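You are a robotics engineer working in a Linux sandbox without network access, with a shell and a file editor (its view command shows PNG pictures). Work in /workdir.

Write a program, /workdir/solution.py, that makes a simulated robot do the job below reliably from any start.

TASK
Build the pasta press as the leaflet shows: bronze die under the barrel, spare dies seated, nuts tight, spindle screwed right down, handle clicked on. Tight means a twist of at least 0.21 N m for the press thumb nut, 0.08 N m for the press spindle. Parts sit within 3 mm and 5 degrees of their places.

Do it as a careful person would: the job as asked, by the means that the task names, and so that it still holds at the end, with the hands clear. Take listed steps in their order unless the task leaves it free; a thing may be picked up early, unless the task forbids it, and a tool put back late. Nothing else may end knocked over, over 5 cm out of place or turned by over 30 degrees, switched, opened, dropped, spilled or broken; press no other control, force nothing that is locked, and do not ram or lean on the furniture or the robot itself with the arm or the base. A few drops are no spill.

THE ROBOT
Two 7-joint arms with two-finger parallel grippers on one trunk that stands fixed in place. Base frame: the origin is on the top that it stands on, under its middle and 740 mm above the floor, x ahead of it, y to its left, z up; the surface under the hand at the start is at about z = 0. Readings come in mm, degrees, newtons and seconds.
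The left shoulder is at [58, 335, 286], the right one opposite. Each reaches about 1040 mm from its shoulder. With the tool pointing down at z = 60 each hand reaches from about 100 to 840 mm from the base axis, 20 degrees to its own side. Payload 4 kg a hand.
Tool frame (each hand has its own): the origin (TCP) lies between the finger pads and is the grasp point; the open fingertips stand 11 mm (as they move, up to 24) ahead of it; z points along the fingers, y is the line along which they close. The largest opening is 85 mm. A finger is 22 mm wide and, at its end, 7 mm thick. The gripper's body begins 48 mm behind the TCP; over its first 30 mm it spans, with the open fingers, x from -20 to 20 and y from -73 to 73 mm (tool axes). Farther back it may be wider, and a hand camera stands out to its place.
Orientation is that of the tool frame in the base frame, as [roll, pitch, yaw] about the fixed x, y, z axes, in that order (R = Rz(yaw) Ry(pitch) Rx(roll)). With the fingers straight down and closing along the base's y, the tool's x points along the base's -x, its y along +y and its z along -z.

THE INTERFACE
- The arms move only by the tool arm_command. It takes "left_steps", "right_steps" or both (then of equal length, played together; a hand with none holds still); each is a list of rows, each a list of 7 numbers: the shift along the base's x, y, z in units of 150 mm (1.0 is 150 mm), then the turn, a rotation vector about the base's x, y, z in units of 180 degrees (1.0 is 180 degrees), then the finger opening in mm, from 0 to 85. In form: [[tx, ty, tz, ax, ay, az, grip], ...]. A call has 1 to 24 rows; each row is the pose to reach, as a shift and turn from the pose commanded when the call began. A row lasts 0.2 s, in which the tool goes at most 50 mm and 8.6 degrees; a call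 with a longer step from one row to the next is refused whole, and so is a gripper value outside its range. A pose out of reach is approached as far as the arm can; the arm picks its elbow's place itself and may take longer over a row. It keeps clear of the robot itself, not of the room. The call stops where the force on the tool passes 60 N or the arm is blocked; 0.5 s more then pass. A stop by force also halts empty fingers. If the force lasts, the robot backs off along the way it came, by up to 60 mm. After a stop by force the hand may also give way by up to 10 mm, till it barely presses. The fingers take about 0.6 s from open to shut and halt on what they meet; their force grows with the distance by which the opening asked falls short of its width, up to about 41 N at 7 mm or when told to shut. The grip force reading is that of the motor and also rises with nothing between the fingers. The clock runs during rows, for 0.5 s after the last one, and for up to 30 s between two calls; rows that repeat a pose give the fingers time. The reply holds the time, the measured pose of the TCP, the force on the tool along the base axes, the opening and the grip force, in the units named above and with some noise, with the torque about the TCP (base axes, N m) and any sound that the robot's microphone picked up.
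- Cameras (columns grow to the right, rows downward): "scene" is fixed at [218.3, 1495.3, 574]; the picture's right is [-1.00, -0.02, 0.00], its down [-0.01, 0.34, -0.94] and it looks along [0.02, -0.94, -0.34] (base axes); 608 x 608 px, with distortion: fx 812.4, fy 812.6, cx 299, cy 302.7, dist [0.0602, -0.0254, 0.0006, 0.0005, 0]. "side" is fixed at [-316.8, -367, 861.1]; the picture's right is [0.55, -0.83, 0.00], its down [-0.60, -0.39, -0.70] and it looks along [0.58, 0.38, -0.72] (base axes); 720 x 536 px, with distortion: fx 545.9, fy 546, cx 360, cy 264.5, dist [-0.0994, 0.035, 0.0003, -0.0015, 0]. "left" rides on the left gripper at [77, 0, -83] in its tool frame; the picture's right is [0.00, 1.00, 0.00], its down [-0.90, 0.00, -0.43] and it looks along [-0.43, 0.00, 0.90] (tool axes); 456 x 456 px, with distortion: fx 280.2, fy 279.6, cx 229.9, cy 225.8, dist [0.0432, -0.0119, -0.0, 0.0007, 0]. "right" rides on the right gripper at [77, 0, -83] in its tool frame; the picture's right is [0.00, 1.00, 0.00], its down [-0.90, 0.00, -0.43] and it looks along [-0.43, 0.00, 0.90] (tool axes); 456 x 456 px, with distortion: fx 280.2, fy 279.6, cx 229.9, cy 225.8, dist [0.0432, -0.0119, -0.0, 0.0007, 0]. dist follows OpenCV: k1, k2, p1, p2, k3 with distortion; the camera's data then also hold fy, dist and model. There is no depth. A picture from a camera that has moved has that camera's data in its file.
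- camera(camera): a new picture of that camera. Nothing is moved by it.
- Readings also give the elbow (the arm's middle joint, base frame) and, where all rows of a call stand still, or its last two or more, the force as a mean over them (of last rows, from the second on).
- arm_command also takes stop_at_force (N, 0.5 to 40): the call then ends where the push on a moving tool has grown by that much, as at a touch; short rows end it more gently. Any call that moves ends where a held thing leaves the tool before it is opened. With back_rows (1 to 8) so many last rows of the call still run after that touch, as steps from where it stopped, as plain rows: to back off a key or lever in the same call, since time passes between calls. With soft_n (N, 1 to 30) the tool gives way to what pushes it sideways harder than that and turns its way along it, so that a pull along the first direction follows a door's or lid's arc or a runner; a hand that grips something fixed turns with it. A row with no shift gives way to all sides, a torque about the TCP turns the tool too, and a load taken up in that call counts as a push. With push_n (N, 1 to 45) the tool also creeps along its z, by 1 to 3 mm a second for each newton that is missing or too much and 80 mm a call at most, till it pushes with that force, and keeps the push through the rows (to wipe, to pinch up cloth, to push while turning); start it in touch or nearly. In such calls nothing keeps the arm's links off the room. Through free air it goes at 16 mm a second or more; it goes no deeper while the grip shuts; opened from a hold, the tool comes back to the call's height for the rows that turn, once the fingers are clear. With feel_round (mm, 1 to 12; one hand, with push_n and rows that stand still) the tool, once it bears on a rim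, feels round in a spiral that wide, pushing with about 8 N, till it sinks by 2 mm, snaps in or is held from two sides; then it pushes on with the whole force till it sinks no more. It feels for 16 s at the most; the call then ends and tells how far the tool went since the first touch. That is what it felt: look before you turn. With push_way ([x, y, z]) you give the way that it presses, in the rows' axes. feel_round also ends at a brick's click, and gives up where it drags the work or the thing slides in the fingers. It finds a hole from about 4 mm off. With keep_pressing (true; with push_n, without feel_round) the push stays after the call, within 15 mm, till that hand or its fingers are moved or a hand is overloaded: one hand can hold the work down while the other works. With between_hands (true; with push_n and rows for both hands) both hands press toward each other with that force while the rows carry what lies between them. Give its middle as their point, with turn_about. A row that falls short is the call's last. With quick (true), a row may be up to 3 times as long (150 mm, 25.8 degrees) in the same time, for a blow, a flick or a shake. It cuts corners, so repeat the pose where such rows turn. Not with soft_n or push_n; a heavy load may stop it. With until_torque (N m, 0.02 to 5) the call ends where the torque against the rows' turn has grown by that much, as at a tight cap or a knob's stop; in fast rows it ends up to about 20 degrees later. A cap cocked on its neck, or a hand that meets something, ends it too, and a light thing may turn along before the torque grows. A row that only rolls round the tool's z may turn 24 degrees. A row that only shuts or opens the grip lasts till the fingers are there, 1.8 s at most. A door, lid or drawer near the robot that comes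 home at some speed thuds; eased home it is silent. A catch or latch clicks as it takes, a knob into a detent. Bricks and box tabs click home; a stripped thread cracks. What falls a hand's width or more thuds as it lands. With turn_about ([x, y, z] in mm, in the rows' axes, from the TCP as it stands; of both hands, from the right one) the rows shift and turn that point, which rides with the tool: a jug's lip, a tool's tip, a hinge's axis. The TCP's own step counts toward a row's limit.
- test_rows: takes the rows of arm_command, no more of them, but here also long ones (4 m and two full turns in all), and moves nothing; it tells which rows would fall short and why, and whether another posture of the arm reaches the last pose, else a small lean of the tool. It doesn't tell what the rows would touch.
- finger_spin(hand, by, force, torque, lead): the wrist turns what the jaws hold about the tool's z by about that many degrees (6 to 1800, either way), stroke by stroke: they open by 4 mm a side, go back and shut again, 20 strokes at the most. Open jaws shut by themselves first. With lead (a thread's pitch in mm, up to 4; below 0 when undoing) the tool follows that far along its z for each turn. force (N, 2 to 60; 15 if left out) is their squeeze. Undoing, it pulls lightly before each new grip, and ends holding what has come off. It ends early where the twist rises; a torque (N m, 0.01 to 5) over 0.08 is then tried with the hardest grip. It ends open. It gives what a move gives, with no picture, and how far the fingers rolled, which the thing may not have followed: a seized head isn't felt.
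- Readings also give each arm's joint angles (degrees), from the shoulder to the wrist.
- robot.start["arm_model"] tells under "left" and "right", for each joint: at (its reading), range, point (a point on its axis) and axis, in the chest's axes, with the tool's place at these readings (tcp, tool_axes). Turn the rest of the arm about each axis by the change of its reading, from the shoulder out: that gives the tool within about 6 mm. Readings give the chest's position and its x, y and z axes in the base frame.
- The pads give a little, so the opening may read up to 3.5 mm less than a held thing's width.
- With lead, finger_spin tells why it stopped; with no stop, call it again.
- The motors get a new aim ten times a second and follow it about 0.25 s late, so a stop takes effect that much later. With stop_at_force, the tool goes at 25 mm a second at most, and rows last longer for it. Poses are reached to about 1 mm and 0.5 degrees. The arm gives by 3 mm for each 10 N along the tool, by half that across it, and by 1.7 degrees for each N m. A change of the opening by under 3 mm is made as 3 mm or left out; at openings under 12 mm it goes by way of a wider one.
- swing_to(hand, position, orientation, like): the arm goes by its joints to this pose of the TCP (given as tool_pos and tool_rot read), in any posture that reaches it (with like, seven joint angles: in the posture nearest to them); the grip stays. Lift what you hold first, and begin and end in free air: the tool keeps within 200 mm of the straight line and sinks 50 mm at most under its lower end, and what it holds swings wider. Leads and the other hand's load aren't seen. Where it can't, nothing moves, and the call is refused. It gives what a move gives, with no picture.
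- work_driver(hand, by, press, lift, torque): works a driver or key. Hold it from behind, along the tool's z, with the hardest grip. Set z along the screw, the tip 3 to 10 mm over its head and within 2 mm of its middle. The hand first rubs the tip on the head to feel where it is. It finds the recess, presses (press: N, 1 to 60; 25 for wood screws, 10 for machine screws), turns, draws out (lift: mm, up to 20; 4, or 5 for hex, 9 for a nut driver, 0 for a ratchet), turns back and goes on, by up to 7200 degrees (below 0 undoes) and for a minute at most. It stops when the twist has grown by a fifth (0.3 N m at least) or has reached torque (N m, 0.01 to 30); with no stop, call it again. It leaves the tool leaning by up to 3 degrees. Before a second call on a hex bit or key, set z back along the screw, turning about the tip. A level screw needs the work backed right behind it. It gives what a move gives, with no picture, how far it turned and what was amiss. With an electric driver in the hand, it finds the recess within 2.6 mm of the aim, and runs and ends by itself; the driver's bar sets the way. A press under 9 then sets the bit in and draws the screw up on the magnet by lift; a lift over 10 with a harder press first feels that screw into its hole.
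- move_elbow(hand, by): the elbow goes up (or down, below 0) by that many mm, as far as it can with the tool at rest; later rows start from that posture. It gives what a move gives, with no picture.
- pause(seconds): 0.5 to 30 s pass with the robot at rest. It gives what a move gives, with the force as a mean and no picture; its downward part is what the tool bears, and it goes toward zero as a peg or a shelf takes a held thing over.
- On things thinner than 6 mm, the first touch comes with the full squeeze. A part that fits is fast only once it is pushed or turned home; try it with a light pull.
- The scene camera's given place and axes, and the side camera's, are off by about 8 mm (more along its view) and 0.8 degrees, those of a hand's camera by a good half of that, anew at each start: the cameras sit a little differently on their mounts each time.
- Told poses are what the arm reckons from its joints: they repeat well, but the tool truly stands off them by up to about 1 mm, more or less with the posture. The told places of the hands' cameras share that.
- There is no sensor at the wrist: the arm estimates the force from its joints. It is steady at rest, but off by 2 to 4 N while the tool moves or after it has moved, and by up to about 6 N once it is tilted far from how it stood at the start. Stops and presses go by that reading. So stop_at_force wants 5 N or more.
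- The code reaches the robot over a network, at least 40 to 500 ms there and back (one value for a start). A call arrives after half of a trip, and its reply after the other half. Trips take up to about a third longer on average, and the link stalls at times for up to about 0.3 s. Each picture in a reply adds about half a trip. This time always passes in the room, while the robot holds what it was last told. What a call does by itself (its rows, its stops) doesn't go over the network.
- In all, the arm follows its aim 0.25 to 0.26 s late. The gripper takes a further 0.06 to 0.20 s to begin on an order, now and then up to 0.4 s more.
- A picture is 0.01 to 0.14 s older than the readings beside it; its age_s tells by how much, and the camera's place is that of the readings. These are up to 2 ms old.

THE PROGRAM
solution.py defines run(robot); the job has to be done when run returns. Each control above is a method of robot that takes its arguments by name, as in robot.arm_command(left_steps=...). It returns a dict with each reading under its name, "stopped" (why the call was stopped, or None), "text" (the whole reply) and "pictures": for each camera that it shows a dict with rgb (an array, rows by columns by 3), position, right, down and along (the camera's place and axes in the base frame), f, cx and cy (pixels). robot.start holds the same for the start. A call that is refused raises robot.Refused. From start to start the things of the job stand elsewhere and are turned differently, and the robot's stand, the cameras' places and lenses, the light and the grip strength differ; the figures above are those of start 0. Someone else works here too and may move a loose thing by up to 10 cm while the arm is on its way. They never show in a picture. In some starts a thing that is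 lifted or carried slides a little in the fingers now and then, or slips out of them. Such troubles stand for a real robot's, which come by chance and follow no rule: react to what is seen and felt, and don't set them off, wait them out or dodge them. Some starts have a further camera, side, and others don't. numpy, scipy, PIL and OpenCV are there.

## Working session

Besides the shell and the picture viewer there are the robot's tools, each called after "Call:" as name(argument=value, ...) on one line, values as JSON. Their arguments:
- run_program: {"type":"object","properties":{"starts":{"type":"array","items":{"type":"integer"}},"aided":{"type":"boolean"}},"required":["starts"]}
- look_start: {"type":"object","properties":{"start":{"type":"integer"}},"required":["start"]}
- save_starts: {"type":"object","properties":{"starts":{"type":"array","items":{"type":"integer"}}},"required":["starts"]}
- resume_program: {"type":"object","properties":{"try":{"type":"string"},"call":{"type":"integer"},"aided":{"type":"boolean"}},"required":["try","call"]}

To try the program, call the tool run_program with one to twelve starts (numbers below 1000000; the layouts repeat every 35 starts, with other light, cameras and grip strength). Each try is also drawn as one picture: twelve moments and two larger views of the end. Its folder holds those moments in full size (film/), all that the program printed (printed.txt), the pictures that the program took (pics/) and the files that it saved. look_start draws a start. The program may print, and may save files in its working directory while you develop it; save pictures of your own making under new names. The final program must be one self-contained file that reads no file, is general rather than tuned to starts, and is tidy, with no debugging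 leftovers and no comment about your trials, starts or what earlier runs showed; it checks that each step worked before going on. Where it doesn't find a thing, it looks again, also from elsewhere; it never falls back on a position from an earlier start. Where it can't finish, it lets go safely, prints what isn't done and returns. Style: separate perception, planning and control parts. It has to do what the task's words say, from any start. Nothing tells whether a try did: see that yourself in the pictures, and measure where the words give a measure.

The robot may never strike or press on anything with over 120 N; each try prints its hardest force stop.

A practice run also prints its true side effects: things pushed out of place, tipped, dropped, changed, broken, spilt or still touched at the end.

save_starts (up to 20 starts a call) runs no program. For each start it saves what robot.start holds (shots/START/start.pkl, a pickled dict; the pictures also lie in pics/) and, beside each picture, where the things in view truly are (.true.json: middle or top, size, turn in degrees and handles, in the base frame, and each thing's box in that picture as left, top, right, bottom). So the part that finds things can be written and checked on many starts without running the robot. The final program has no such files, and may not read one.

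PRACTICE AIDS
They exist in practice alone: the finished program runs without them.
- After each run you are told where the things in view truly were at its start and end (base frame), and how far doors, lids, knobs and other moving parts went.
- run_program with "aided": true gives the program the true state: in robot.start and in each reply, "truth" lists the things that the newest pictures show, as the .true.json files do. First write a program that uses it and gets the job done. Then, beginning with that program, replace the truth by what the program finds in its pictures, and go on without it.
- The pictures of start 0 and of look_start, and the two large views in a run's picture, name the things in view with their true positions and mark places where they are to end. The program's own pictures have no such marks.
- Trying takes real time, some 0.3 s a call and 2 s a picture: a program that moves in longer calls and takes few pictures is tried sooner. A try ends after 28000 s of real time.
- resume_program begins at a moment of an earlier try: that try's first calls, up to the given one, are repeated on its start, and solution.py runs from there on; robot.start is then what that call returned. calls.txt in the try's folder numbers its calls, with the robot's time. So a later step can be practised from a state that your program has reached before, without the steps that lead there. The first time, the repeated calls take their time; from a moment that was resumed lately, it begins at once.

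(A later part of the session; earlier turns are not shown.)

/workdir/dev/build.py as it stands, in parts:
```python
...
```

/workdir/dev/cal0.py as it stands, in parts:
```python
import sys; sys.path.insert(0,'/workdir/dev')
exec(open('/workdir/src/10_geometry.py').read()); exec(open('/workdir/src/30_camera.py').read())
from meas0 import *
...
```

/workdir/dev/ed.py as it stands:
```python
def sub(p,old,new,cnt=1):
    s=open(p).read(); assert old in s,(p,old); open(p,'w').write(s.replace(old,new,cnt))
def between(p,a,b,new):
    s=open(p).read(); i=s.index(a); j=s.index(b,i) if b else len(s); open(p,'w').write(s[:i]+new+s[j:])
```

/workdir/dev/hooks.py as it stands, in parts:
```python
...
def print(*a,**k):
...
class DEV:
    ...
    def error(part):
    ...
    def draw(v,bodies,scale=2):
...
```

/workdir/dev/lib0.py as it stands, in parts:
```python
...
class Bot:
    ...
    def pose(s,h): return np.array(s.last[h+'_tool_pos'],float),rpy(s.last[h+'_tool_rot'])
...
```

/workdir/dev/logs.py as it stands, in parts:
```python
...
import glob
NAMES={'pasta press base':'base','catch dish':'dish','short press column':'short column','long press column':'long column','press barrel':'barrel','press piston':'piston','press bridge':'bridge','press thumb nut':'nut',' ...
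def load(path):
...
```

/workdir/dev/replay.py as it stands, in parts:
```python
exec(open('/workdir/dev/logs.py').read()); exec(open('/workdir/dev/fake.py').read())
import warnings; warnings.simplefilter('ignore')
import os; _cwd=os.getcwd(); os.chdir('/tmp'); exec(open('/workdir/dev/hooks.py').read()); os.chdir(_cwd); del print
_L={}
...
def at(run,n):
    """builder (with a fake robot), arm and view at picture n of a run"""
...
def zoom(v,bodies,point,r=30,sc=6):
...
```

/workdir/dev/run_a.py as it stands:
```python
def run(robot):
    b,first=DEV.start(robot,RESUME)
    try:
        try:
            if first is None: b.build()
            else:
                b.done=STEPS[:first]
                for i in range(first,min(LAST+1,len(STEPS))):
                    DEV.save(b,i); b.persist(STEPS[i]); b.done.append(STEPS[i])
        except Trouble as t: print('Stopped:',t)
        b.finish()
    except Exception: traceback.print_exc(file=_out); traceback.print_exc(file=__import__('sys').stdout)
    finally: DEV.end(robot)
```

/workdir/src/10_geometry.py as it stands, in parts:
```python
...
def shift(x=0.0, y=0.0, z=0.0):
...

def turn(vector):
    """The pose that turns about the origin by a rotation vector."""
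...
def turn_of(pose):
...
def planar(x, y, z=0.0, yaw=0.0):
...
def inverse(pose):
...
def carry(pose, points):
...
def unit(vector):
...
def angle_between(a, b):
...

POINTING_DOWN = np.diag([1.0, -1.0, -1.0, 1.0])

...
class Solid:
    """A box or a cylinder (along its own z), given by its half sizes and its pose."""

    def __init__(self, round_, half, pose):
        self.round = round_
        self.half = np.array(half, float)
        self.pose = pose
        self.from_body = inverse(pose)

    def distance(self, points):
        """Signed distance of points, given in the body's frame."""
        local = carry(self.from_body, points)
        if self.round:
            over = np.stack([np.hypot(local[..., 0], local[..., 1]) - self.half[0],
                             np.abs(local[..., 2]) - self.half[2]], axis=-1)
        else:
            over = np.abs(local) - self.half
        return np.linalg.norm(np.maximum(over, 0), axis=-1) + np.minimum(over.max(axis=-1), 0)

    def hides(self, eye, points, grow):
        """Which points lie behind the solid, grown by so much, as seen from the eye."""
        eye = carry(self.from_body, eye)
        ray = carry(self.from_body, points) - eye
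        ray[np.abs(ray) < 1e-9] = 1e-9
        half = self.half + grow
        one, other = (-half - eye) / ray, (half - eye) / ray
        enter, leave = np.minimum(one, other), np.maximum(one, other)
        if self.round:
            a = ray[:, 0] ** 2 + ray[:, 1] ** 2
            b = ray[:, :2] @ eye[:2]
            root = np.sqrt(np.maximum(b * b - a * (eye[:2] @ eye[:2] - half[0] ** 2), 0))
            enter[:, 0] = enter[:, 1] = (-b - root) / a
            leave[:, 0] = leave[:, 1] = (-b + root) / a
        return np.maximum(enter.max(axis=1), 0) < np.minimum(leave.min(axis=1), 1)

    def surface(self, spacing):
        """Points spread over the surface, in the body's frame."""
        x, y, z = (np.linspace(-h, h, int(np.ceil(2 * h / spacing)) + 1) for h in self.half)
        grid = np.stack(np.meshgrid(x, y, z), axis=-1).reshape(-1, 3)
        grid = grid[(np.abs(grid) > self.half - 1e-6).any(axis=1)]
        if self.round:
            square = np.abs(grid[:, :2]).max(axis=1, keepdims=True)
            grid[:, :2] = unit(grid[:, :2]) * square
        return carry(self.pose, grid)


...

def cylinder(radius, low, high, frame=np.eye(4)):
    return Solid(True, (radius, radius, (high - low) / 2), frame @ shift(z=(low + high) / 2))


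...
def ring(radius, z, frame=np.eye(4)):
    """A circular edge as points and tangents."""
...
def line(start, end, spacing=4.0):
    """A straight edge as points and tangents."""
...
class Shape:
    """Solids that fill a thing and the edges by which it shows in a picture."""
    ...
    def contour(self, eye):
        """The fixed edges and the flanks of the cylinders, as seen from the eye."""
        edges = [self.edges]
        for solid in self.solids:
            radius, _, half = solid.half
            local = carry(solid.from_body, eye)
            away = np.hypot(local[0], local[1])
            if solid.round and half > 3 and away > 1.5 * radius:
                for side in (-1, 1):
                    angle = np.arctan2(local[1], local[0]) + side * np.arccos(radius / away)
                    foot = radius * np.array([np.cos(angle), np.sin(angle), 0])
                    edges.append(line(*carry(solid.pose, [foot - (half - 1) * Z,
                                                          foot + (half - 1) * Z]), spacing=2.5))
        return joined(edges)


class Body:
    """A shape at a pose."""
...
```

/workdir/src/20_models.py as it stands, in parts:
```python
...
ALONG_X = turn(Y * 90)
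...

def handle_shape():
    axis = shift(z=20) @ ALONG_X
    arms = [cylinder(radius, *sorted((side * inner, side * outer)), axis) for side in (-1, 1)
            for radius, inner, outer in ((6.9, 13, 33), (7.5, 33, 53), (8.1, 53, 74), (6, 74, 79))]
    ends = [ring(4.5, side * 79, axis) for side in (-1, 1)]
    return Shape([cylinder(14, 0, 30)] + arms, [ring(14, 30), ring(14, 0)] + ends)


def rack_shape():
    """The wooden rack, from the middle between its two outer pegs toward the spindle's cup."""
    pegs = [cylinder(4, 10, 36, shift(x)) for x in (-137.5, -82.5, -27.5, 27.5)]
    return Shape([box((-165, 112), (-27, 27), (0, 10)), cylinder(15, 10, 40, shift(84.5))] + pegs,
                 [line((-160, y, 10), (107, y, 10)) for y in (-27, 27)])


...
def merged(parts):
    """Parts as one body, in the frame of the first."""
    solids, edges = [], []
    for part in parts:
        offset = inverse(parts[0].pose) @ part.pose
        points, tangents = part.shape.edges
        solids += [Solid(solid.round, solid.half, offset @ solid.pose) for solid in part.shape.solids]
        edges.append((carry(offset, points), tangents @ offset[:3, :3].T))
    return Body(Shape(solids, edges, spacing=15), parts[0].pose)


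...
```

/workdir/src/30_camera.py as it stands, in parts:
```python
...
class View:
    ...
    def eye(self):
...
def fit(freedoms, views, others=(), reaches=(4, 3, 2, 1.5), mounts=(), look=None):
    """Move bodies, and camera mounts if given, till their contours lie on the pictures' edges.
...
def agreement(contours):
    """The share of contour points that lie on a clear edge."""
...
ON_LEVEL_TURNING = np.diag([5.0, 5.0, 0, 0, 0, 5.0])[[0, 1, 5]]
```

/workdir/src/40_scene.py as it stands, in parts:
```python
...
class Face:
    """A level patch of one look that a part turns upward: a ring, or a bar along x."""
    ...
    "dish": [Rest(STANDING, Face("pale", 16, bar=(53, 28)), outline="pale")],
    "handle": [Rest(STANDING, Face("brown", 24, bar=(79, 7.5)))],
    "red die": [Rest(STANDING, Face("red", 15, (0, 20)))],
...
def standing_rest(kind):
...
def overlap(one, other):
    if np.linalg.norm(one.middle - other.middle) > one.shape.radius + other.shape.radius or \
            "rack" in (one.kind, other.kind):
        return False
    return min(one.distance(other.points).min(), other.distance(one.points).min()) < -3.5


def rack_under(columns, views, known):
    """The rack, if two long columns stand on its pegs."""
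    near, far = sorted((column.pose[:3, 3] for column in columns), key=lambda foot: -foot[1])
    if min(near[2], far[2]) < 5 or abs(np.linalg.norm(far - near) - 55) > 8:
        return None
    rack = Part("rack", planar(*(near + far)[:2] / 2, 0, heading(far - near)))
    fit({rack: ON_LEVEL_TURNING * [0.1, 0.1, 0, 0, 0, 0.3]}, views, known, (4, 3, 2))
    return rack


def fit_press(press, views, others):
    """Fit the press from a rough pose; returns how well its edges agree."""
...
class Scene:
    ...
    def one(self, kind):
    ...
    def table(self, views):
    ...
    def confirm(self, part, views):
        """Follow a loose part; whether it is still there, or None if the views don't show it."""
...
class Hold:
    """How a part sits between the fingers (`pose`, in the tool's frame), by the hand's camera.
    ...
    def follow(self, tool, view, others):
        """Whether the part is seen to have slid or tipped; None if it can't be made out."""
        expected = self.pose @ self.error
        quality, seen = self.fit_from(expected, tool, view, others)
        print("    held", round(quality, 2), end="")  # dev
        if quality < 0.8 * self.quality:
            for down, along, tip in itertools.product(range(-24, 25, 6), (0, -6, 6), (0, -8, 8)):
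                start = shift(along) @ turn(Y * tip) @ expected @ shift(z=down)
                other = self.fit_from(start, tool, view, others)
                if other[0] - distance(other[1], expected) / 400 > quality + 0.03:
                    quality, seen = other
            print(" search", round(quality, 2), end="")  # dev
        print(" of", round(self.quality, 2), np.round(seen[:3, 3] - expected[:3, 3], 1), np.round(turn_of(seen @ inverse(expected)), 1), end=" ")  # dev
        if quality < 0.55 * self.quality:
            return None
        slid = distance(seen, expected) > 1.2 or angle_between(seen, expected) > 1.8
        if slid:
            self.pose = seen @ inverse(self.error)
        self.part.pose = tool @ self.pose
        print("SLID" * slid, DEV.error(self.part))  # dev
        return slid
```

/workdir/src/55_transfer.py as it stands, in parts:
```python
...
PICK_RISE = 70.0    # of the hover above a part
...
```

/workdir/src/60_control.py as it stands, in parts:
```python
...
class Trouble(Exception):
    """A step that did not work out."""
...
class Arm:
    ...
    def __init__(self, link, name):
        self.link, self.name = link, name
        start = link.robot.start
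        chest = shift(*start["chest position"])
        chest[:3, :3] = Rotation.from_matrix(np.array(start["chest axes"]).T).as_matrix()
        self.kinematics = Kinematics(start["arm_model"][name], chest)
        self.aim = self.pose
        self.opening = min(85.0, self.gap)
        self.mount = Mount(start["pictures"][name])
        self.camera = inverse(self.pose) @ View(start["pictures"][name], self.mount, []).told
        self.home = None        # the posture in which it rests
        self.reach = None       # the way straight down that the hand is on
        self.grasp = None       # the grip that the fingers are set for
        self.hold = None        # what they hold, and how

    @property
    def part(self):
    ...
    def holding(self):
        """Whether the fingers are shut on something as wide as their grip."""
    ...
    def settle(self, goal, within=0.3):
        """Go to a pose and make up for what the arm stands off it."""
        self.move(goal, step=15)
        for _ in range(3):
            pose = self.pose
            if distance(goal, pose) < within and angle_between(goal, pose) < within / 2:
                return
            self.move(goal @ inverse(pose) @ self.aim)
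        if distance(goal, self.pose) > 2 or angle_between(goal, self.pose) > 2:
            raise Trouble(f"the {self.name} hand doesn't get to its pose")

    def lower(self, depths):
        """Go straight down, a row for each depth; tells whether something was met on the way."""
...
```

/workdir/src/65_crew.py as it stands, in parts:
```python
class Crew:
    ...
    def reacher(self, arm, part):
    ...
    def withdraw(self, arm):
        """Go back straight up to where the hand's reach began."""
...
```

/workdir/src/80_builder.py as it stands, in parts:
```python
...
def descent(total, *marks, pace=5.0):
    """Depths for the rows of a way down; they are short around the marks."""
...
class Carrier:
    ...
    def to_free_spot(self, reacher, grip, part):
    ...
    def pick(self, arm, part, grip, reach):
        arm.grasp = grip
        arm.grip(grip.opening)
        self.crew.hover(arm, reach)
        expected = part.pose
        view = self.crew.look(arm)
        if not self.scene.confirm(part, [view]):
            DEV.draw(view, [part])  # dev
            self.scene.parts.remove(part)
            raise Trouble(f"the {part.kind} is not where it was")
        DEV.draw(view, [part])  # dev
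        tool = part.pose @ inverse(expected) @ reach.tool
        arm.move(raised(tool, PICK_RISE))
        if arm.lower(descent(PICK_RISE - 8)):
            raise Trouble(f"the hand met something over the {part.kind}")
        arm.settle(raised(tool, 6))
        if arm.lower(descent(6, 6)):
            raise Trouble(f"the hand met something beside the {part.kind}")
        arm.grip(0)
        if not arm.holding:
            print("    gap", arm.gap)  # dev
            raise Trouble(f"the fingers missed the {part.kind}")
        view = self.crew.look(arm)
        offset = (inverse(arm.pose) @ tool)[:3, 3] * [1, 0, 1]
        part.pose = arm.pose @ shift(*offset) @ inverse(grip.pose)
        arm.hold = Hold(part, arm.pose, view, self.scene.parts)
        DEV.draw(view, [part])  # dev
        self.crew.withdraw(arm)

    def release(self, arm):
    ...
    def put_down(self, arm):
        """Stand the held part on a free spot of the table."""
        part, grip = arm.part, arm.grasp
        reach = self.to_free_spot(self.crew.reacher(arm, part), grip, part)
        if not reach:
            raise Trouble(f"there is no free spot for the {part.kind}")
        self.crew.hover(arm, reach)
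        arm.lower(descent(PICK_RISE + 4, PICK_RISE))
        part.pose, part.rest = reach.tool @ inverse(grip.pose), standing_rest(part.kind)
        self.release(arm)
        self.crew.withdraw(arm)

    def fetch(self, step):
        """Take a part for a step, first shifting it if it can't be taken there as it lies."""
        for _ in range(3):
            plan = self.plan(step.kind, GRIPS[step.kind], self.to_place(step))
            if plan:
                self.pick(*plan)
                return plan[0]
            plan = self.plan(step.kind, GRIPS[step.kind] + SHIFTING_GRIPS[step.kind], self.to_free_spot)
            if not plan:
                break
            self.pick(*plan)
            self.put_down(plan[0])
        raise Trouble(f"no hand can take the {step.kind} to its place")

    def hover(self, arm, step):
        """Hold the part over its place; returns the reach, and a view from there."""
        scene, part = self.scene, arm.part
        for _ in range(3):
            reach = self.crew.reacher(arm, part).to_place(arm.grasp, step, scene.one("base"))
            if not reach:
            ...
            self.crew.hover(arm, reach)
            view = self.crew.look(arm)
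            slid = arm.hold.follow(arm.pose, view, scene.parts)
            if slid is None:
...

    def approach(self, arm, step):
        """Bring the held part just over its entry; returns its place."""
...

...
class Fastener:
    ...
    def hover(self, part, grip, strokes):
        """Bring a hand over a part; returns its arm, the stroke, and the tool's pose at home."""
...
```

View /workdir/view/a.png

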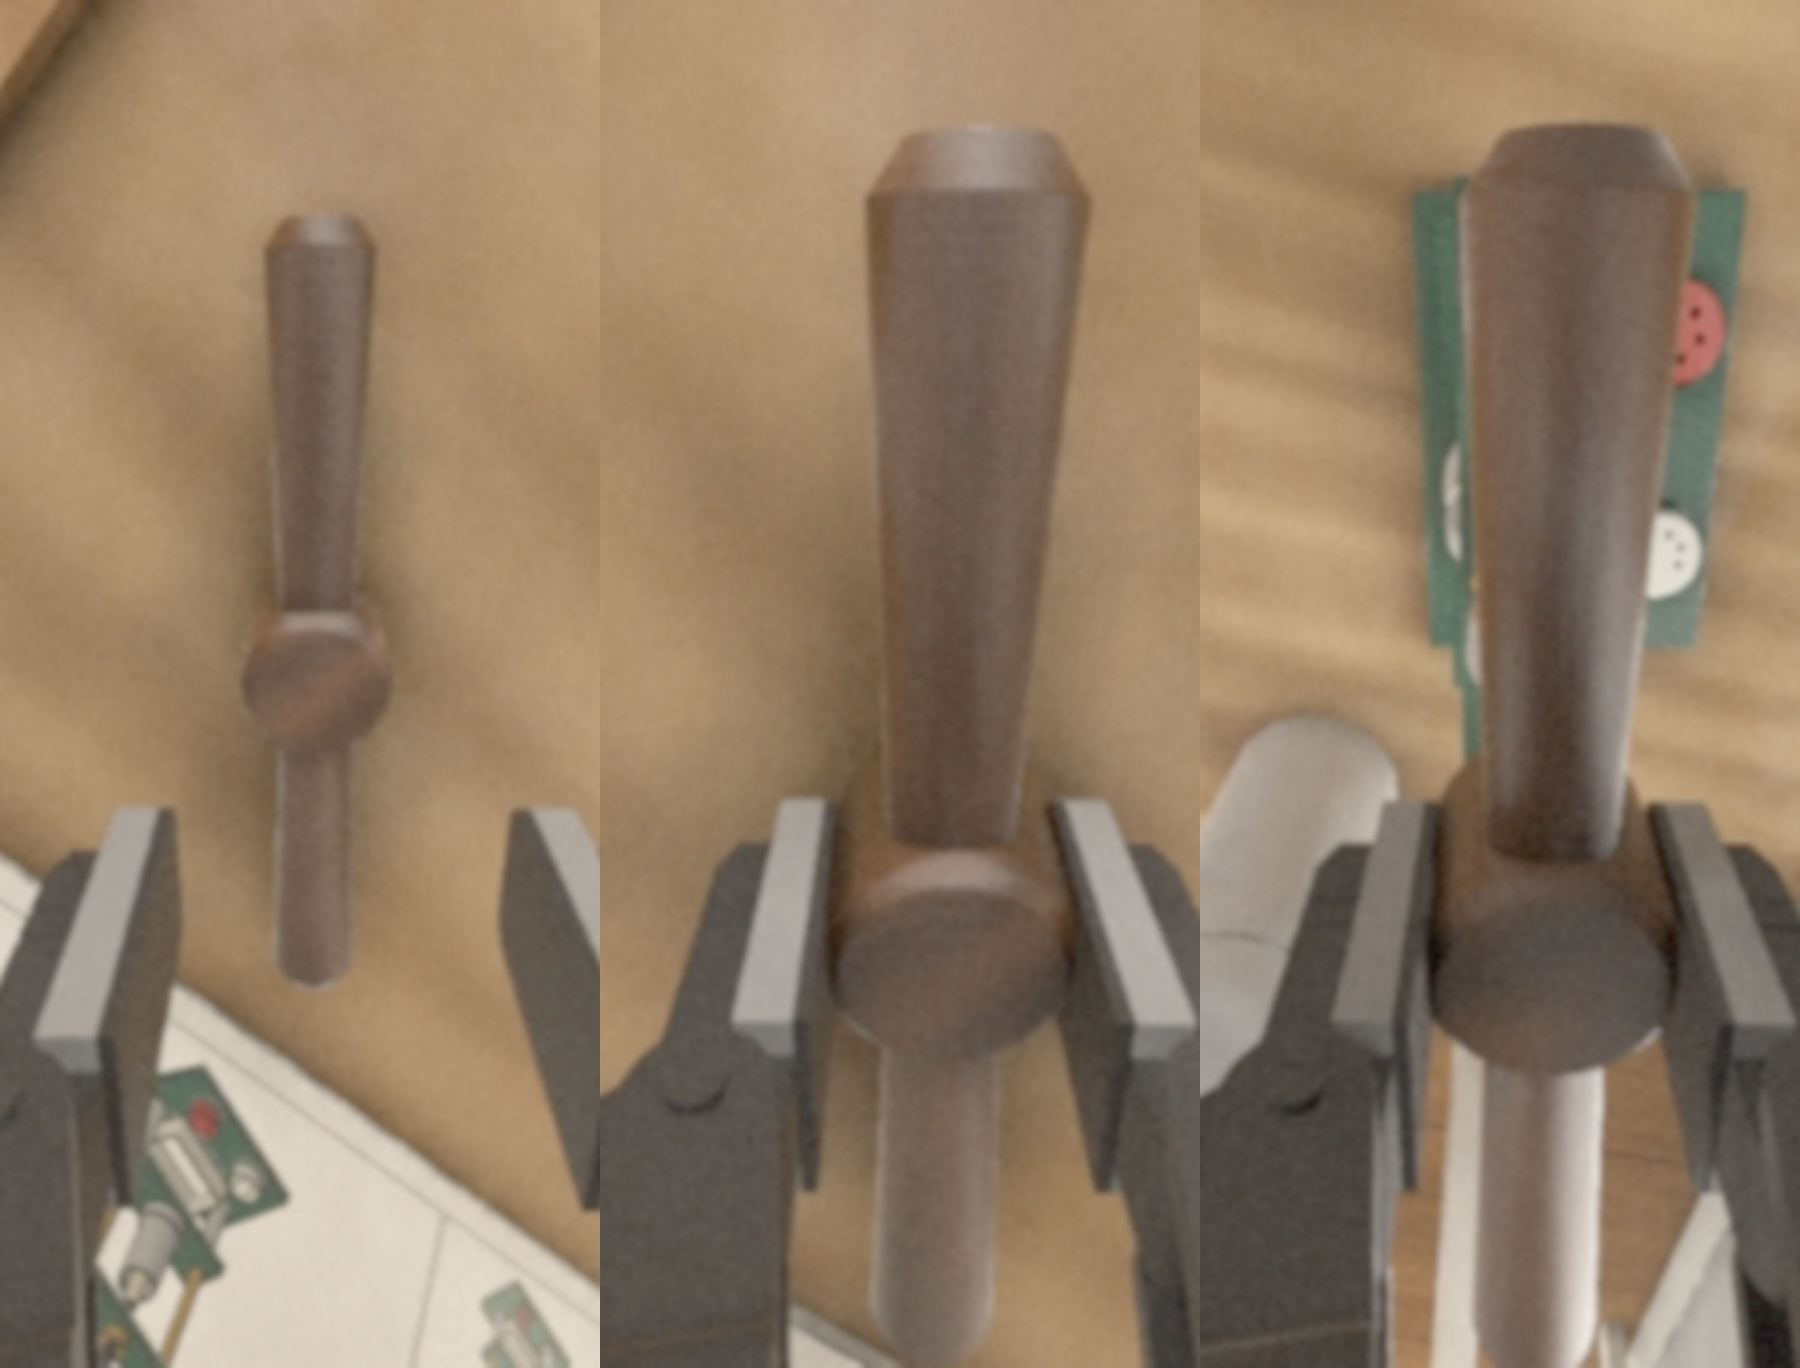

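```bash
cd /workdir; cat > /tmp/e.py <<'EOF'
exec(open('/workdir/dev/ed.py').read())
p='/workdir/src/10_geometry.py'
sub(p,'''    """A box or a cylinder (along its own z), given by its half sizes and its pose."""

    def __init__(self, round_, half, pose):
        self.round = round_
        self.half = np.array(half, float)
        self.pose = pose
''','''    """A box, or a round solid whose radius grows along its z by `flare`, by half sizes and pose."""

    def __init__(self, round_, half, pose, flare=0.0):
        self.round = round_
        self.half = np.array(half, float)
        self.pose = pose
        self.flare = flare
''')
sub(p,'''    def distance(self, points):
        """Signed distance''','''    def radius(self, z):
        return self.half[0] + self.flare * z

    def distance(self, points):
        """Signed distance''')
sub(p,"np.hypot(local[..., 0], local[..., 1]) - self.half[0],","np.hypot(local[..., 0], local[..., 1]) - self.radius(local[..., 2]),")
sub(p,'''            a = ray[:, 0] ** 2 + ray[:, 1] ** 2
            b = ray[:, :2] @ eye[:2]
            root = np.sqrt(np.maximum(b * b - a * (eye[:2] @ eye[:2] - half[0] ** 2), 0))
            enter[:, 0] = enter[:, 1] = (-b - root) / a
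            leave[:, 0] = leave[:, 1] = (-b + root) / a
''','''            radius, widening = self.radius(eye[2]) + grow, self.flare * ray[:, 2]
            a = ray[:, 0] ** 2 + ray[:, 1] ** 2 - widening ** 2
            b = ray[:, :2] @ eye[:2] - widening * radius
            root = np.sqrt(np.maximum(b * b - a * (eye[:2] @ eye[:2] - radius ** 2), 0))
            enter[:, 0] = enter[:, 1] = np.where((a < 0) & (widening < 0), 0, (-b - root) / a)
            leave[:, 0] = leave[:, 1] = np.where((a < 0) & (widening > 0), 1, (-b + root) / a)
''')
sub(p,'''            grid[:, :2] = unit(grid[:, :2]) * square
''','''            grid[:, :2] = unit(grid[:, :2]) * square * self.radius(grid[:, 2:]) / self.half[0]
''')
sub(p,'''def cylinder(radius, low, high, frame=np.eye(4)):
    return Solid(True, (radius, radius, (high - low) / 2), frame @ shift(z=(low + high) / 2))
''','''def cone(radii, low, high, frame=np.eye(4)):
    radius, flare = sum(radii) / 2, (radii[1] - radii[0]) / (high - low)
    return Solid(True, (radius, radius, (high - low) / 2), frame @ shift(z=(low + high) / 2), flare)


def cylinder(radius, low, high, frame=np.eye(4)):
    return cone((radius, radius), low, high, frame)
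''')
sub(p,'''        """The fixed edges and the flanks of the cylinders, as seen from the eye."""
        edges = [self.edges]
        for solid in self.solids:
            radius, _, half = solid.half
            local = carry(solid.from_body, eye)
            away = np.hypot(local[0], local[1])
            if solid.round and half > 3 and away > 1.5 * radius:
                for side in (-1, 1):
                    angle = np.arctan2(local[1], local[0]) + side * np.arccos(radius / away)
                    foot = radius * np.array([np.cos(angle), np.sin(angle), 0])
                    edges.append(line(*carry(solid.pose, [foot - (half - 1) * Z,
                                                          foot + (half - 1) * Z]), spacing=2.5))
''','''        """The fixed edges and the flanks of the round solids, as seen from the eye."""
        edges = [self.edges]
        for solid in self.solids:
            x, y, z = carry(solid.from_body, eye)
            half, cosine = solid.half[2] - 1, solid.radius(z) / max(np.hypot(x, y), 1e-9)
            if solid.round and half > 1.4 and abs(cosine) < 0.67:
                for side in (-1, 1):
                    angle = np.arctan2(y, x) + side * np.arccos(cosine)
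                    radial = np.array([np.cos(angle), np.sin(angle), 0])
                    ends = [solid.radius(level) * radial + level * Z for level in (-half, half)]
                    edges.append(line(*carry(solid.pose, ends), spacing=2.5))
''')
sub('/workdir/src/20_models.py',"Solid(solid.round, solid.half, offset @ solid.pose) for solid in part.shape.solids]","Solid(solid.round, solid.half, offset @ solid.pose, solid.flare)\n                   for solid in part.shape.solids]")
EOF
python3 /tmp/e.py; cat dev/core.py | head; cat > dev/t21.py <<'EOF'
exec(open('/workdir/dev/replay.py').read())
def hs(h,r0,r1,x1,r2,x2,rt,zc):
    axes=[shift(z=h)@turn(Z*y)@ALONG_X for y in (0,180)]
    arms=[s for a in axes for s in (cone((r0,r1),10,x1,a),cone((r1,r2),x1,x2,a))]
    return Shape([cylinder(14,0,zc),cone((14,rt),zc,30)]+arms,[ring(rt,30),ring(14,zc),ring(14,0)]+[ring(r,x,a) for a in axes for r,x in ((r1,x1),(r2,x2))])
V=[]
for run,n in (('022_start0',89),('022_start0',90),('022_start0',91),('022_start0',92)):
    b,arm,v=at(run,n); p=b.scene.one('handle'); V.append((v,p.pose,n))
full=np.diag([3,3,3,0,3,3.])
def score(q,show=False):
    sh=hs(*q); tot=0; ims=[]
    for v,P,n in V:
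        body=Body(sh,P); A=P[:3,:3].T
        rows=ON_LEVEL_TURNING if n<91 else np.array([[*A[0]*3,0,0,0],[*A[1]*3,0,0,0],[*A[2]*3,0,0,0],[0,0,0,*A[1]*3],[0,0,0,*A[2]*3]])
        c=fit({body:rows},[v],[],(8,5,3,2,2)); a=agreement(c); tot+=a
        if show: print(n,round(a,2),np.round((inverse(P)@body.pose)[:3,3],1),np.round(turn_of(inverse(P)@body.pose),1)); ims.append(cv2.resize(zoom(v,[body],body.middle,r=228,sc=3)[:,380:980],None,fx=.75,fy=.75,interpolation=cv2.INTER_AREA))
    if show: cv2.imwrite('/workdir/view/a.png',np.hstack(ims)[...,::-1])
    return tot/len(V)
q=np.array([20,6.5,8.5,74,5,79,12.5,27]); best=score(q); print(best)
for st in (1,.5,.25):
  for rep in range(2):
    for i in range(len(q)):
        for s in (st,-st):
            while True:
                t=q.copy(); t[i]+=s*(0.5 if i in(1,2,4,6) else 1); sc=score(t)
                if sc>best+.001: q,best=t,sc
                else: break
  print(q,best)
score(q,True)
EOF
OMP_NUM_THREADS=1 timeout 500 python3 dev/t21.py
```

```text
import glob as _g,sys,pickle,time
sys.path.insert(0,'/workdir/dev')
for _f in sorted(_g.glob('/workdir/src/*.py')): exec(compile(open(_f).read(),_f,'exec'))
def kin_of(st,h):
    chest=shift(*st['chest position']); return Kinematics(st['arm_model'][h],chest)
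def start_of(s): return pickle.load(open(f'/workdir/shots/{s}/start.pkl','rb'))
0.39943508498414465
[20.   6.5  8.5 73.   5.  81.  12.5 27. ] 0.41223369093501394
[20.5  6.5  8.5 72.5  5.  81.  12.5 27. ] 0.4206728943730331
[20.5  6.5  8.5 72.5  5.  81.  12.5 27. ] 0.4206728943730331
89 0.39 [-1.7 -0.9  0. ] [0.  0.  0.3]
90 0.39 [-1.5  0.7  0. ] [ 0.   0.  -1.1]
91 0.46 [1.2 0.3 0.9] [-0.  -0.7  0.5]
92 0.45 [ 0.7 -0.3  0.6] [-0.  -1.4  0.4]
```

View /workdir/view/a.png

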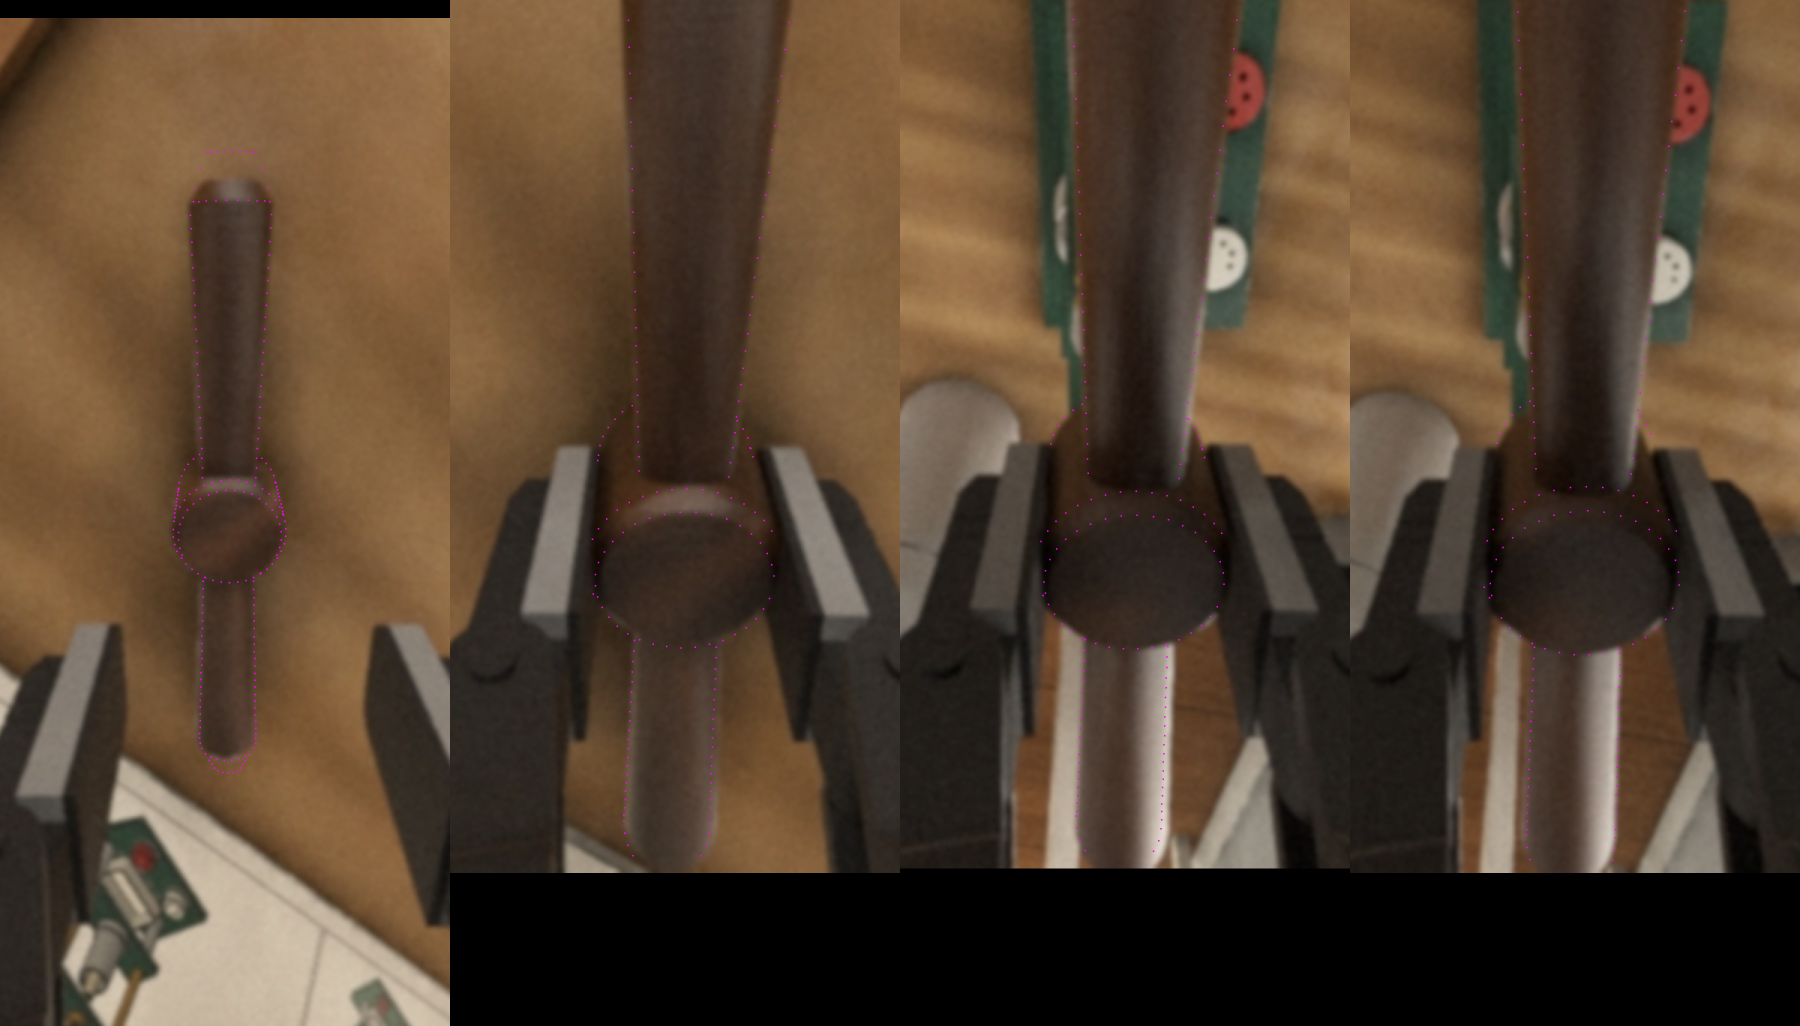

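```bash
cd /workdir; sed -i 's/^q=np.array(\[20,6.5,8.5,74,5,79,12.5,27\])/q=np.array([20,7,9,72,6,76,12.5,27])/; s/for i in range(len(q)):/for i in (0,1,2,3,4,6,7):/; s/body.middle,r=228,sc=3)\[:,380:980\]/v.on_level([[228,228]],0)[0],r=228,sc=3)[:,380:980]/' dev/t21.py; OMP_NUM_THREADS=1 timeout 500 python3 dev/t21.py
```

```text
0.4311795039436071
[23.   7.   9.  72.   6.  76.  12.5 27. ] 0.4469364330418145
[22.5  7.   9.  72.   6.  76.  12.  26.5] 0.4619888664557491
[21.75   7.     9.    72.     5.875 76.    12.    26.75 ] 0.47153567358504334
89 0.33 [-2.  -0.9  0. ] [0.  0.  0.8]
90 0.41 [-1.9  0.7  0. ] [ 0.   0.  -0.3]
91 0.65 [1.5 0.1 1.7] [-0.  -0.1  0.8]
92 0.51 [-0.3  0.5  1.3] [-0.   2.6 -0.3]
```

View /workdir/view/a.png

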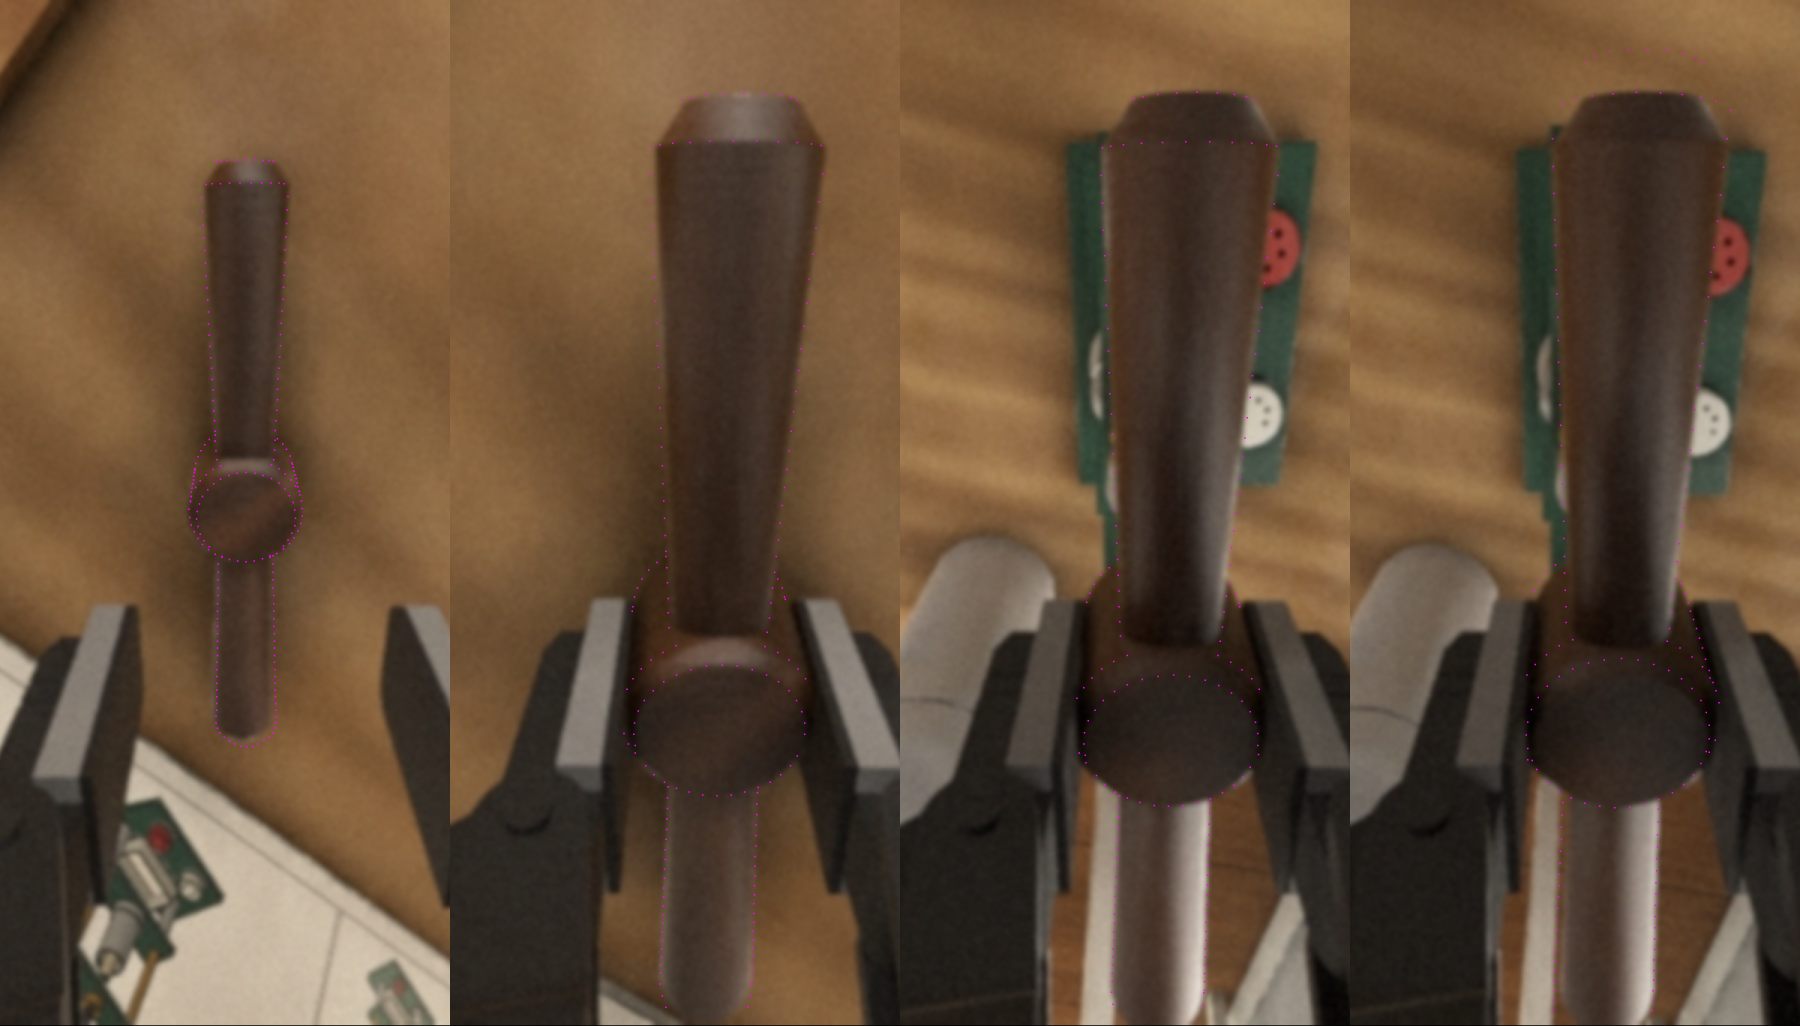

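```bash
cd /workdir; cat > /tmp/e.py <<'EOF'
exec(open('/workdir/dev/ed.py').read())
p='/workdir/src/20_models.py'
between(p,'def handle_shape():','def rack_shape','''def handle_shape():
    solids, edges = [cylinder(14, 0, 27), cone((14, 12), 27, 30)], [ring(14, 0), ring(14, 27), ring(12, 30)]
    for axis in (planar(0, 0, 21.5, yaw) @ ALONG_X for yaw in (0, 180)):
        solids += [cone((6.9, 9), 10, 72, axis), cone((9, 6), 72, 76, axis)]
        edges += [ring(9, 72, axis), ring(6, 76, axis)]
    return Shape(solids, edges)


''')
sub('/workdir/src/40_scene.py','Face("brown", 24, bar=(79, 7.5))','Face("brown", 25, bar=(76, 8))')
sub('/workdir/dev/hooks.py',"'press spindle':'spindle'","'press spindle':'spindle','press handle':'handle'")
sub('/workdir/dev/logs.py',"'press spindle':'spindle'","'press spindle':'spindle','press handle':'handle'")
p='/workdir/src/40_scene.py'
sub(p,'''        """Whether the part is seen to have slid or tipped; None if it can't be made out."""''','''        """Follow the part, which may have slid or tipped; whether it can be made out."""''')
sub(p,'''            return None
        slid = distance(seen, expected) > 1.2 or angle_between(seen, expected) > 1.8
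        if slid:
            self.pose = seen @ inverse(self.error)
        self.part.pose = tool @ self.pose
        print("SLID" * slid, DEV.error(self.part))  # dev
        return slid''','''            return False
        if not alike(seen, expected, 1.2, 1.8):
            print("SLID", end=" ")  # dev
            self.pose = seen @ inverse(self.error)
        self.part.pose = tool @ self.pose
        print(DEV.error(self.part))  # dev
        return True''')
sub('/workdir/src/10_geometry.py','''POINTING_DOWN =''','''def alike(a, b, length, angle):
    return distance(a, b) < length and angle_between(a, b) < angle


POINTING_DOWN =''')
p='/workdir/src/60_control.py'
sub(p,'''            if reply["stopped"] or "push_n" in options or \\
                    distance(self.aim, self.pose) > 8 or angle_between(self.aim, self.pose) > 3:''','''            if reply["stopped"] or "push_n" in options or not alike(self.aim, self.pose, 8, 3):''')
sub(p,'''            if distance(goal, pose) < within and angle_between(goal, pose) < within / 2:''','''            if alike(goal, pose, within, within / 2):''')
sub(p,'''        if distance(goal, self.pose) > 2 or angle_between(goal, self.pose) > 2:''','''        if not alike(goal, self.pose, 2, 2):''')
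sub(p,'''        self.hold = None        # what they hold, and how
''','''        self.hold = None        # what they hold, and how
        self.source = None      # the reach by which they took it, and its pose there
''')
p='/workdir/src/80_builder.py'
sub(p,'''        arm.hold = Hold(part, arm.pose, view, self.scene.parts)
''','''        arm.hold = Hold(part, arm.pose, view, self.scene.parts)
        arm.source = reach, expected
''')
between(p,'''        """Stand the held part on a free spot of the table."""''','''    def fetch''','''        """Stand the held part on a free spot of the table, or else put it back where it was."""
        part, grip = arm.part, arm.grasp.holding(arm.hold.pose)
        reach = self.to_free_spot(self.crew.reacher(arm, part), grip, part)
        reach, pose = (reach, reach.tool @ arm.hold.pose) if reach else arm.source
        self.crew.hover(arm, reach)
        arm.lower(descent(PICK_RISE + 4, PICK_RISE))
        if reach is not arm.source[0]:
            part.rest = standing_rest(part.kind)
        part.pose = pose
        self.release(arm)
        self.crew.withdraw(arm)

''')
between(p,'''            slid = arm.hold.follow''','''    def approach''','''            if not arm.hold.follow(arm.pose, view, scene.parts):
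                DEV.draw(view, [part])  # dev
                raise Trouble(f"the {part.kind} can't be made out between the fingers")
            if alike(arm.hold.pose, inverse(arm.grasp.pose), 6, 4):
                return reach, view
            DEV.draw(view, [part])  # dev
            arm.grasp = arm.grasp.holding(arm.hold.pose)
            self.crew.withdraw(arm)
        raise Trouble(f"the {part.kind} keeps sliding in the fingers")

''')
EOF
python3 /tmp/e.py; cat > dev/t19.py <<'EOF'
exec(open('/workdir/dev/replay.py').read())
b,arm,v=at('022_start0',89); p=b.scene.one('handle'); print(DEV.error(p)); b.scene.confirm(p,[v])
b,arm,v=at('022_start0',90); p=b.scene.one('handle'); h=Hold(p,arm.pose,v,b.scene.parts)
for n in (91,92,93):
    b,arm,v=at('022_start0',n); h.part=b.scene.one('handle'); h.follow(arm.pose,v,b.scene.parts)
EOF
python3 dev/t19.py; OMP_NUM_THREADS=1 python3 dev/plan_all.py 0 6 | tail -12
```

```text
err[-0.5  3.3  0. ] yaw-0.2
    confirm handle 0.31 0.73 [-1.  -1.7  0. ] err[-1.5  1.6  0. ] yaw0.4
    hold 0.42 [ 1.4  0.6 -0. ] bias [-0.1  0.2 -0.1] [ 0.  -2.1  0.3] err[-0.4  1.1  0. ] yaw0.5
    held 0.65 of 0.42 [ 0.3 -0.3 -1.7] [ 0.   2.4 -0.5] SLID err[-1.4  0.  -0.8] yaw-0.0
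    held 0.55 of 0.42 [ 0.1  0.  -0.2] [ 0.  -0.2  0.1] err[-0.9  0.4 -1.1] yaw0.9 tilt2
    held 0.56 of 0.42 [ 0.5  0.1 -0.4] [ 0.  -0.1  0.1] err[-1.5 -0.4 -0.5] yaw-0.0 tilt4
0 10s 58 whi:r18/18 red:l18/14 dis:l18/5 sho:l17/16c3 sho:l17/17c3 die:l13/11 bro:l18/9 bar:l17/18c2>>l15/15 pis:r18/16 lon:r18/13 lon:l18/15 bri:l18/17 nut:l18/15 [l170] nut:l17/17 [l170] spi:l16/17 [l170] han:l18/18 [l0]
6 16s 70 whi:r17/18 red:r13/18 dis:r12/11 sho:r17/17c3 sho:r17/17c3 die:l15/17c3>>l16/12 bro:l17/13 bar:l18/16 pis:l18/16 lon:l18/14 lon:l18/15 bri:r16/18 nut:l18/17 [l170] nut:l18/17 [l170] spi:l17/17c3 [l170] han:l18/18 [l0]
```

```bash
cd /workdir; python3 dev/build.py dev/run_a.py; python3 -c "import ast;ast.parse(open('solution.py').read())"
```

```text
(no output)
```

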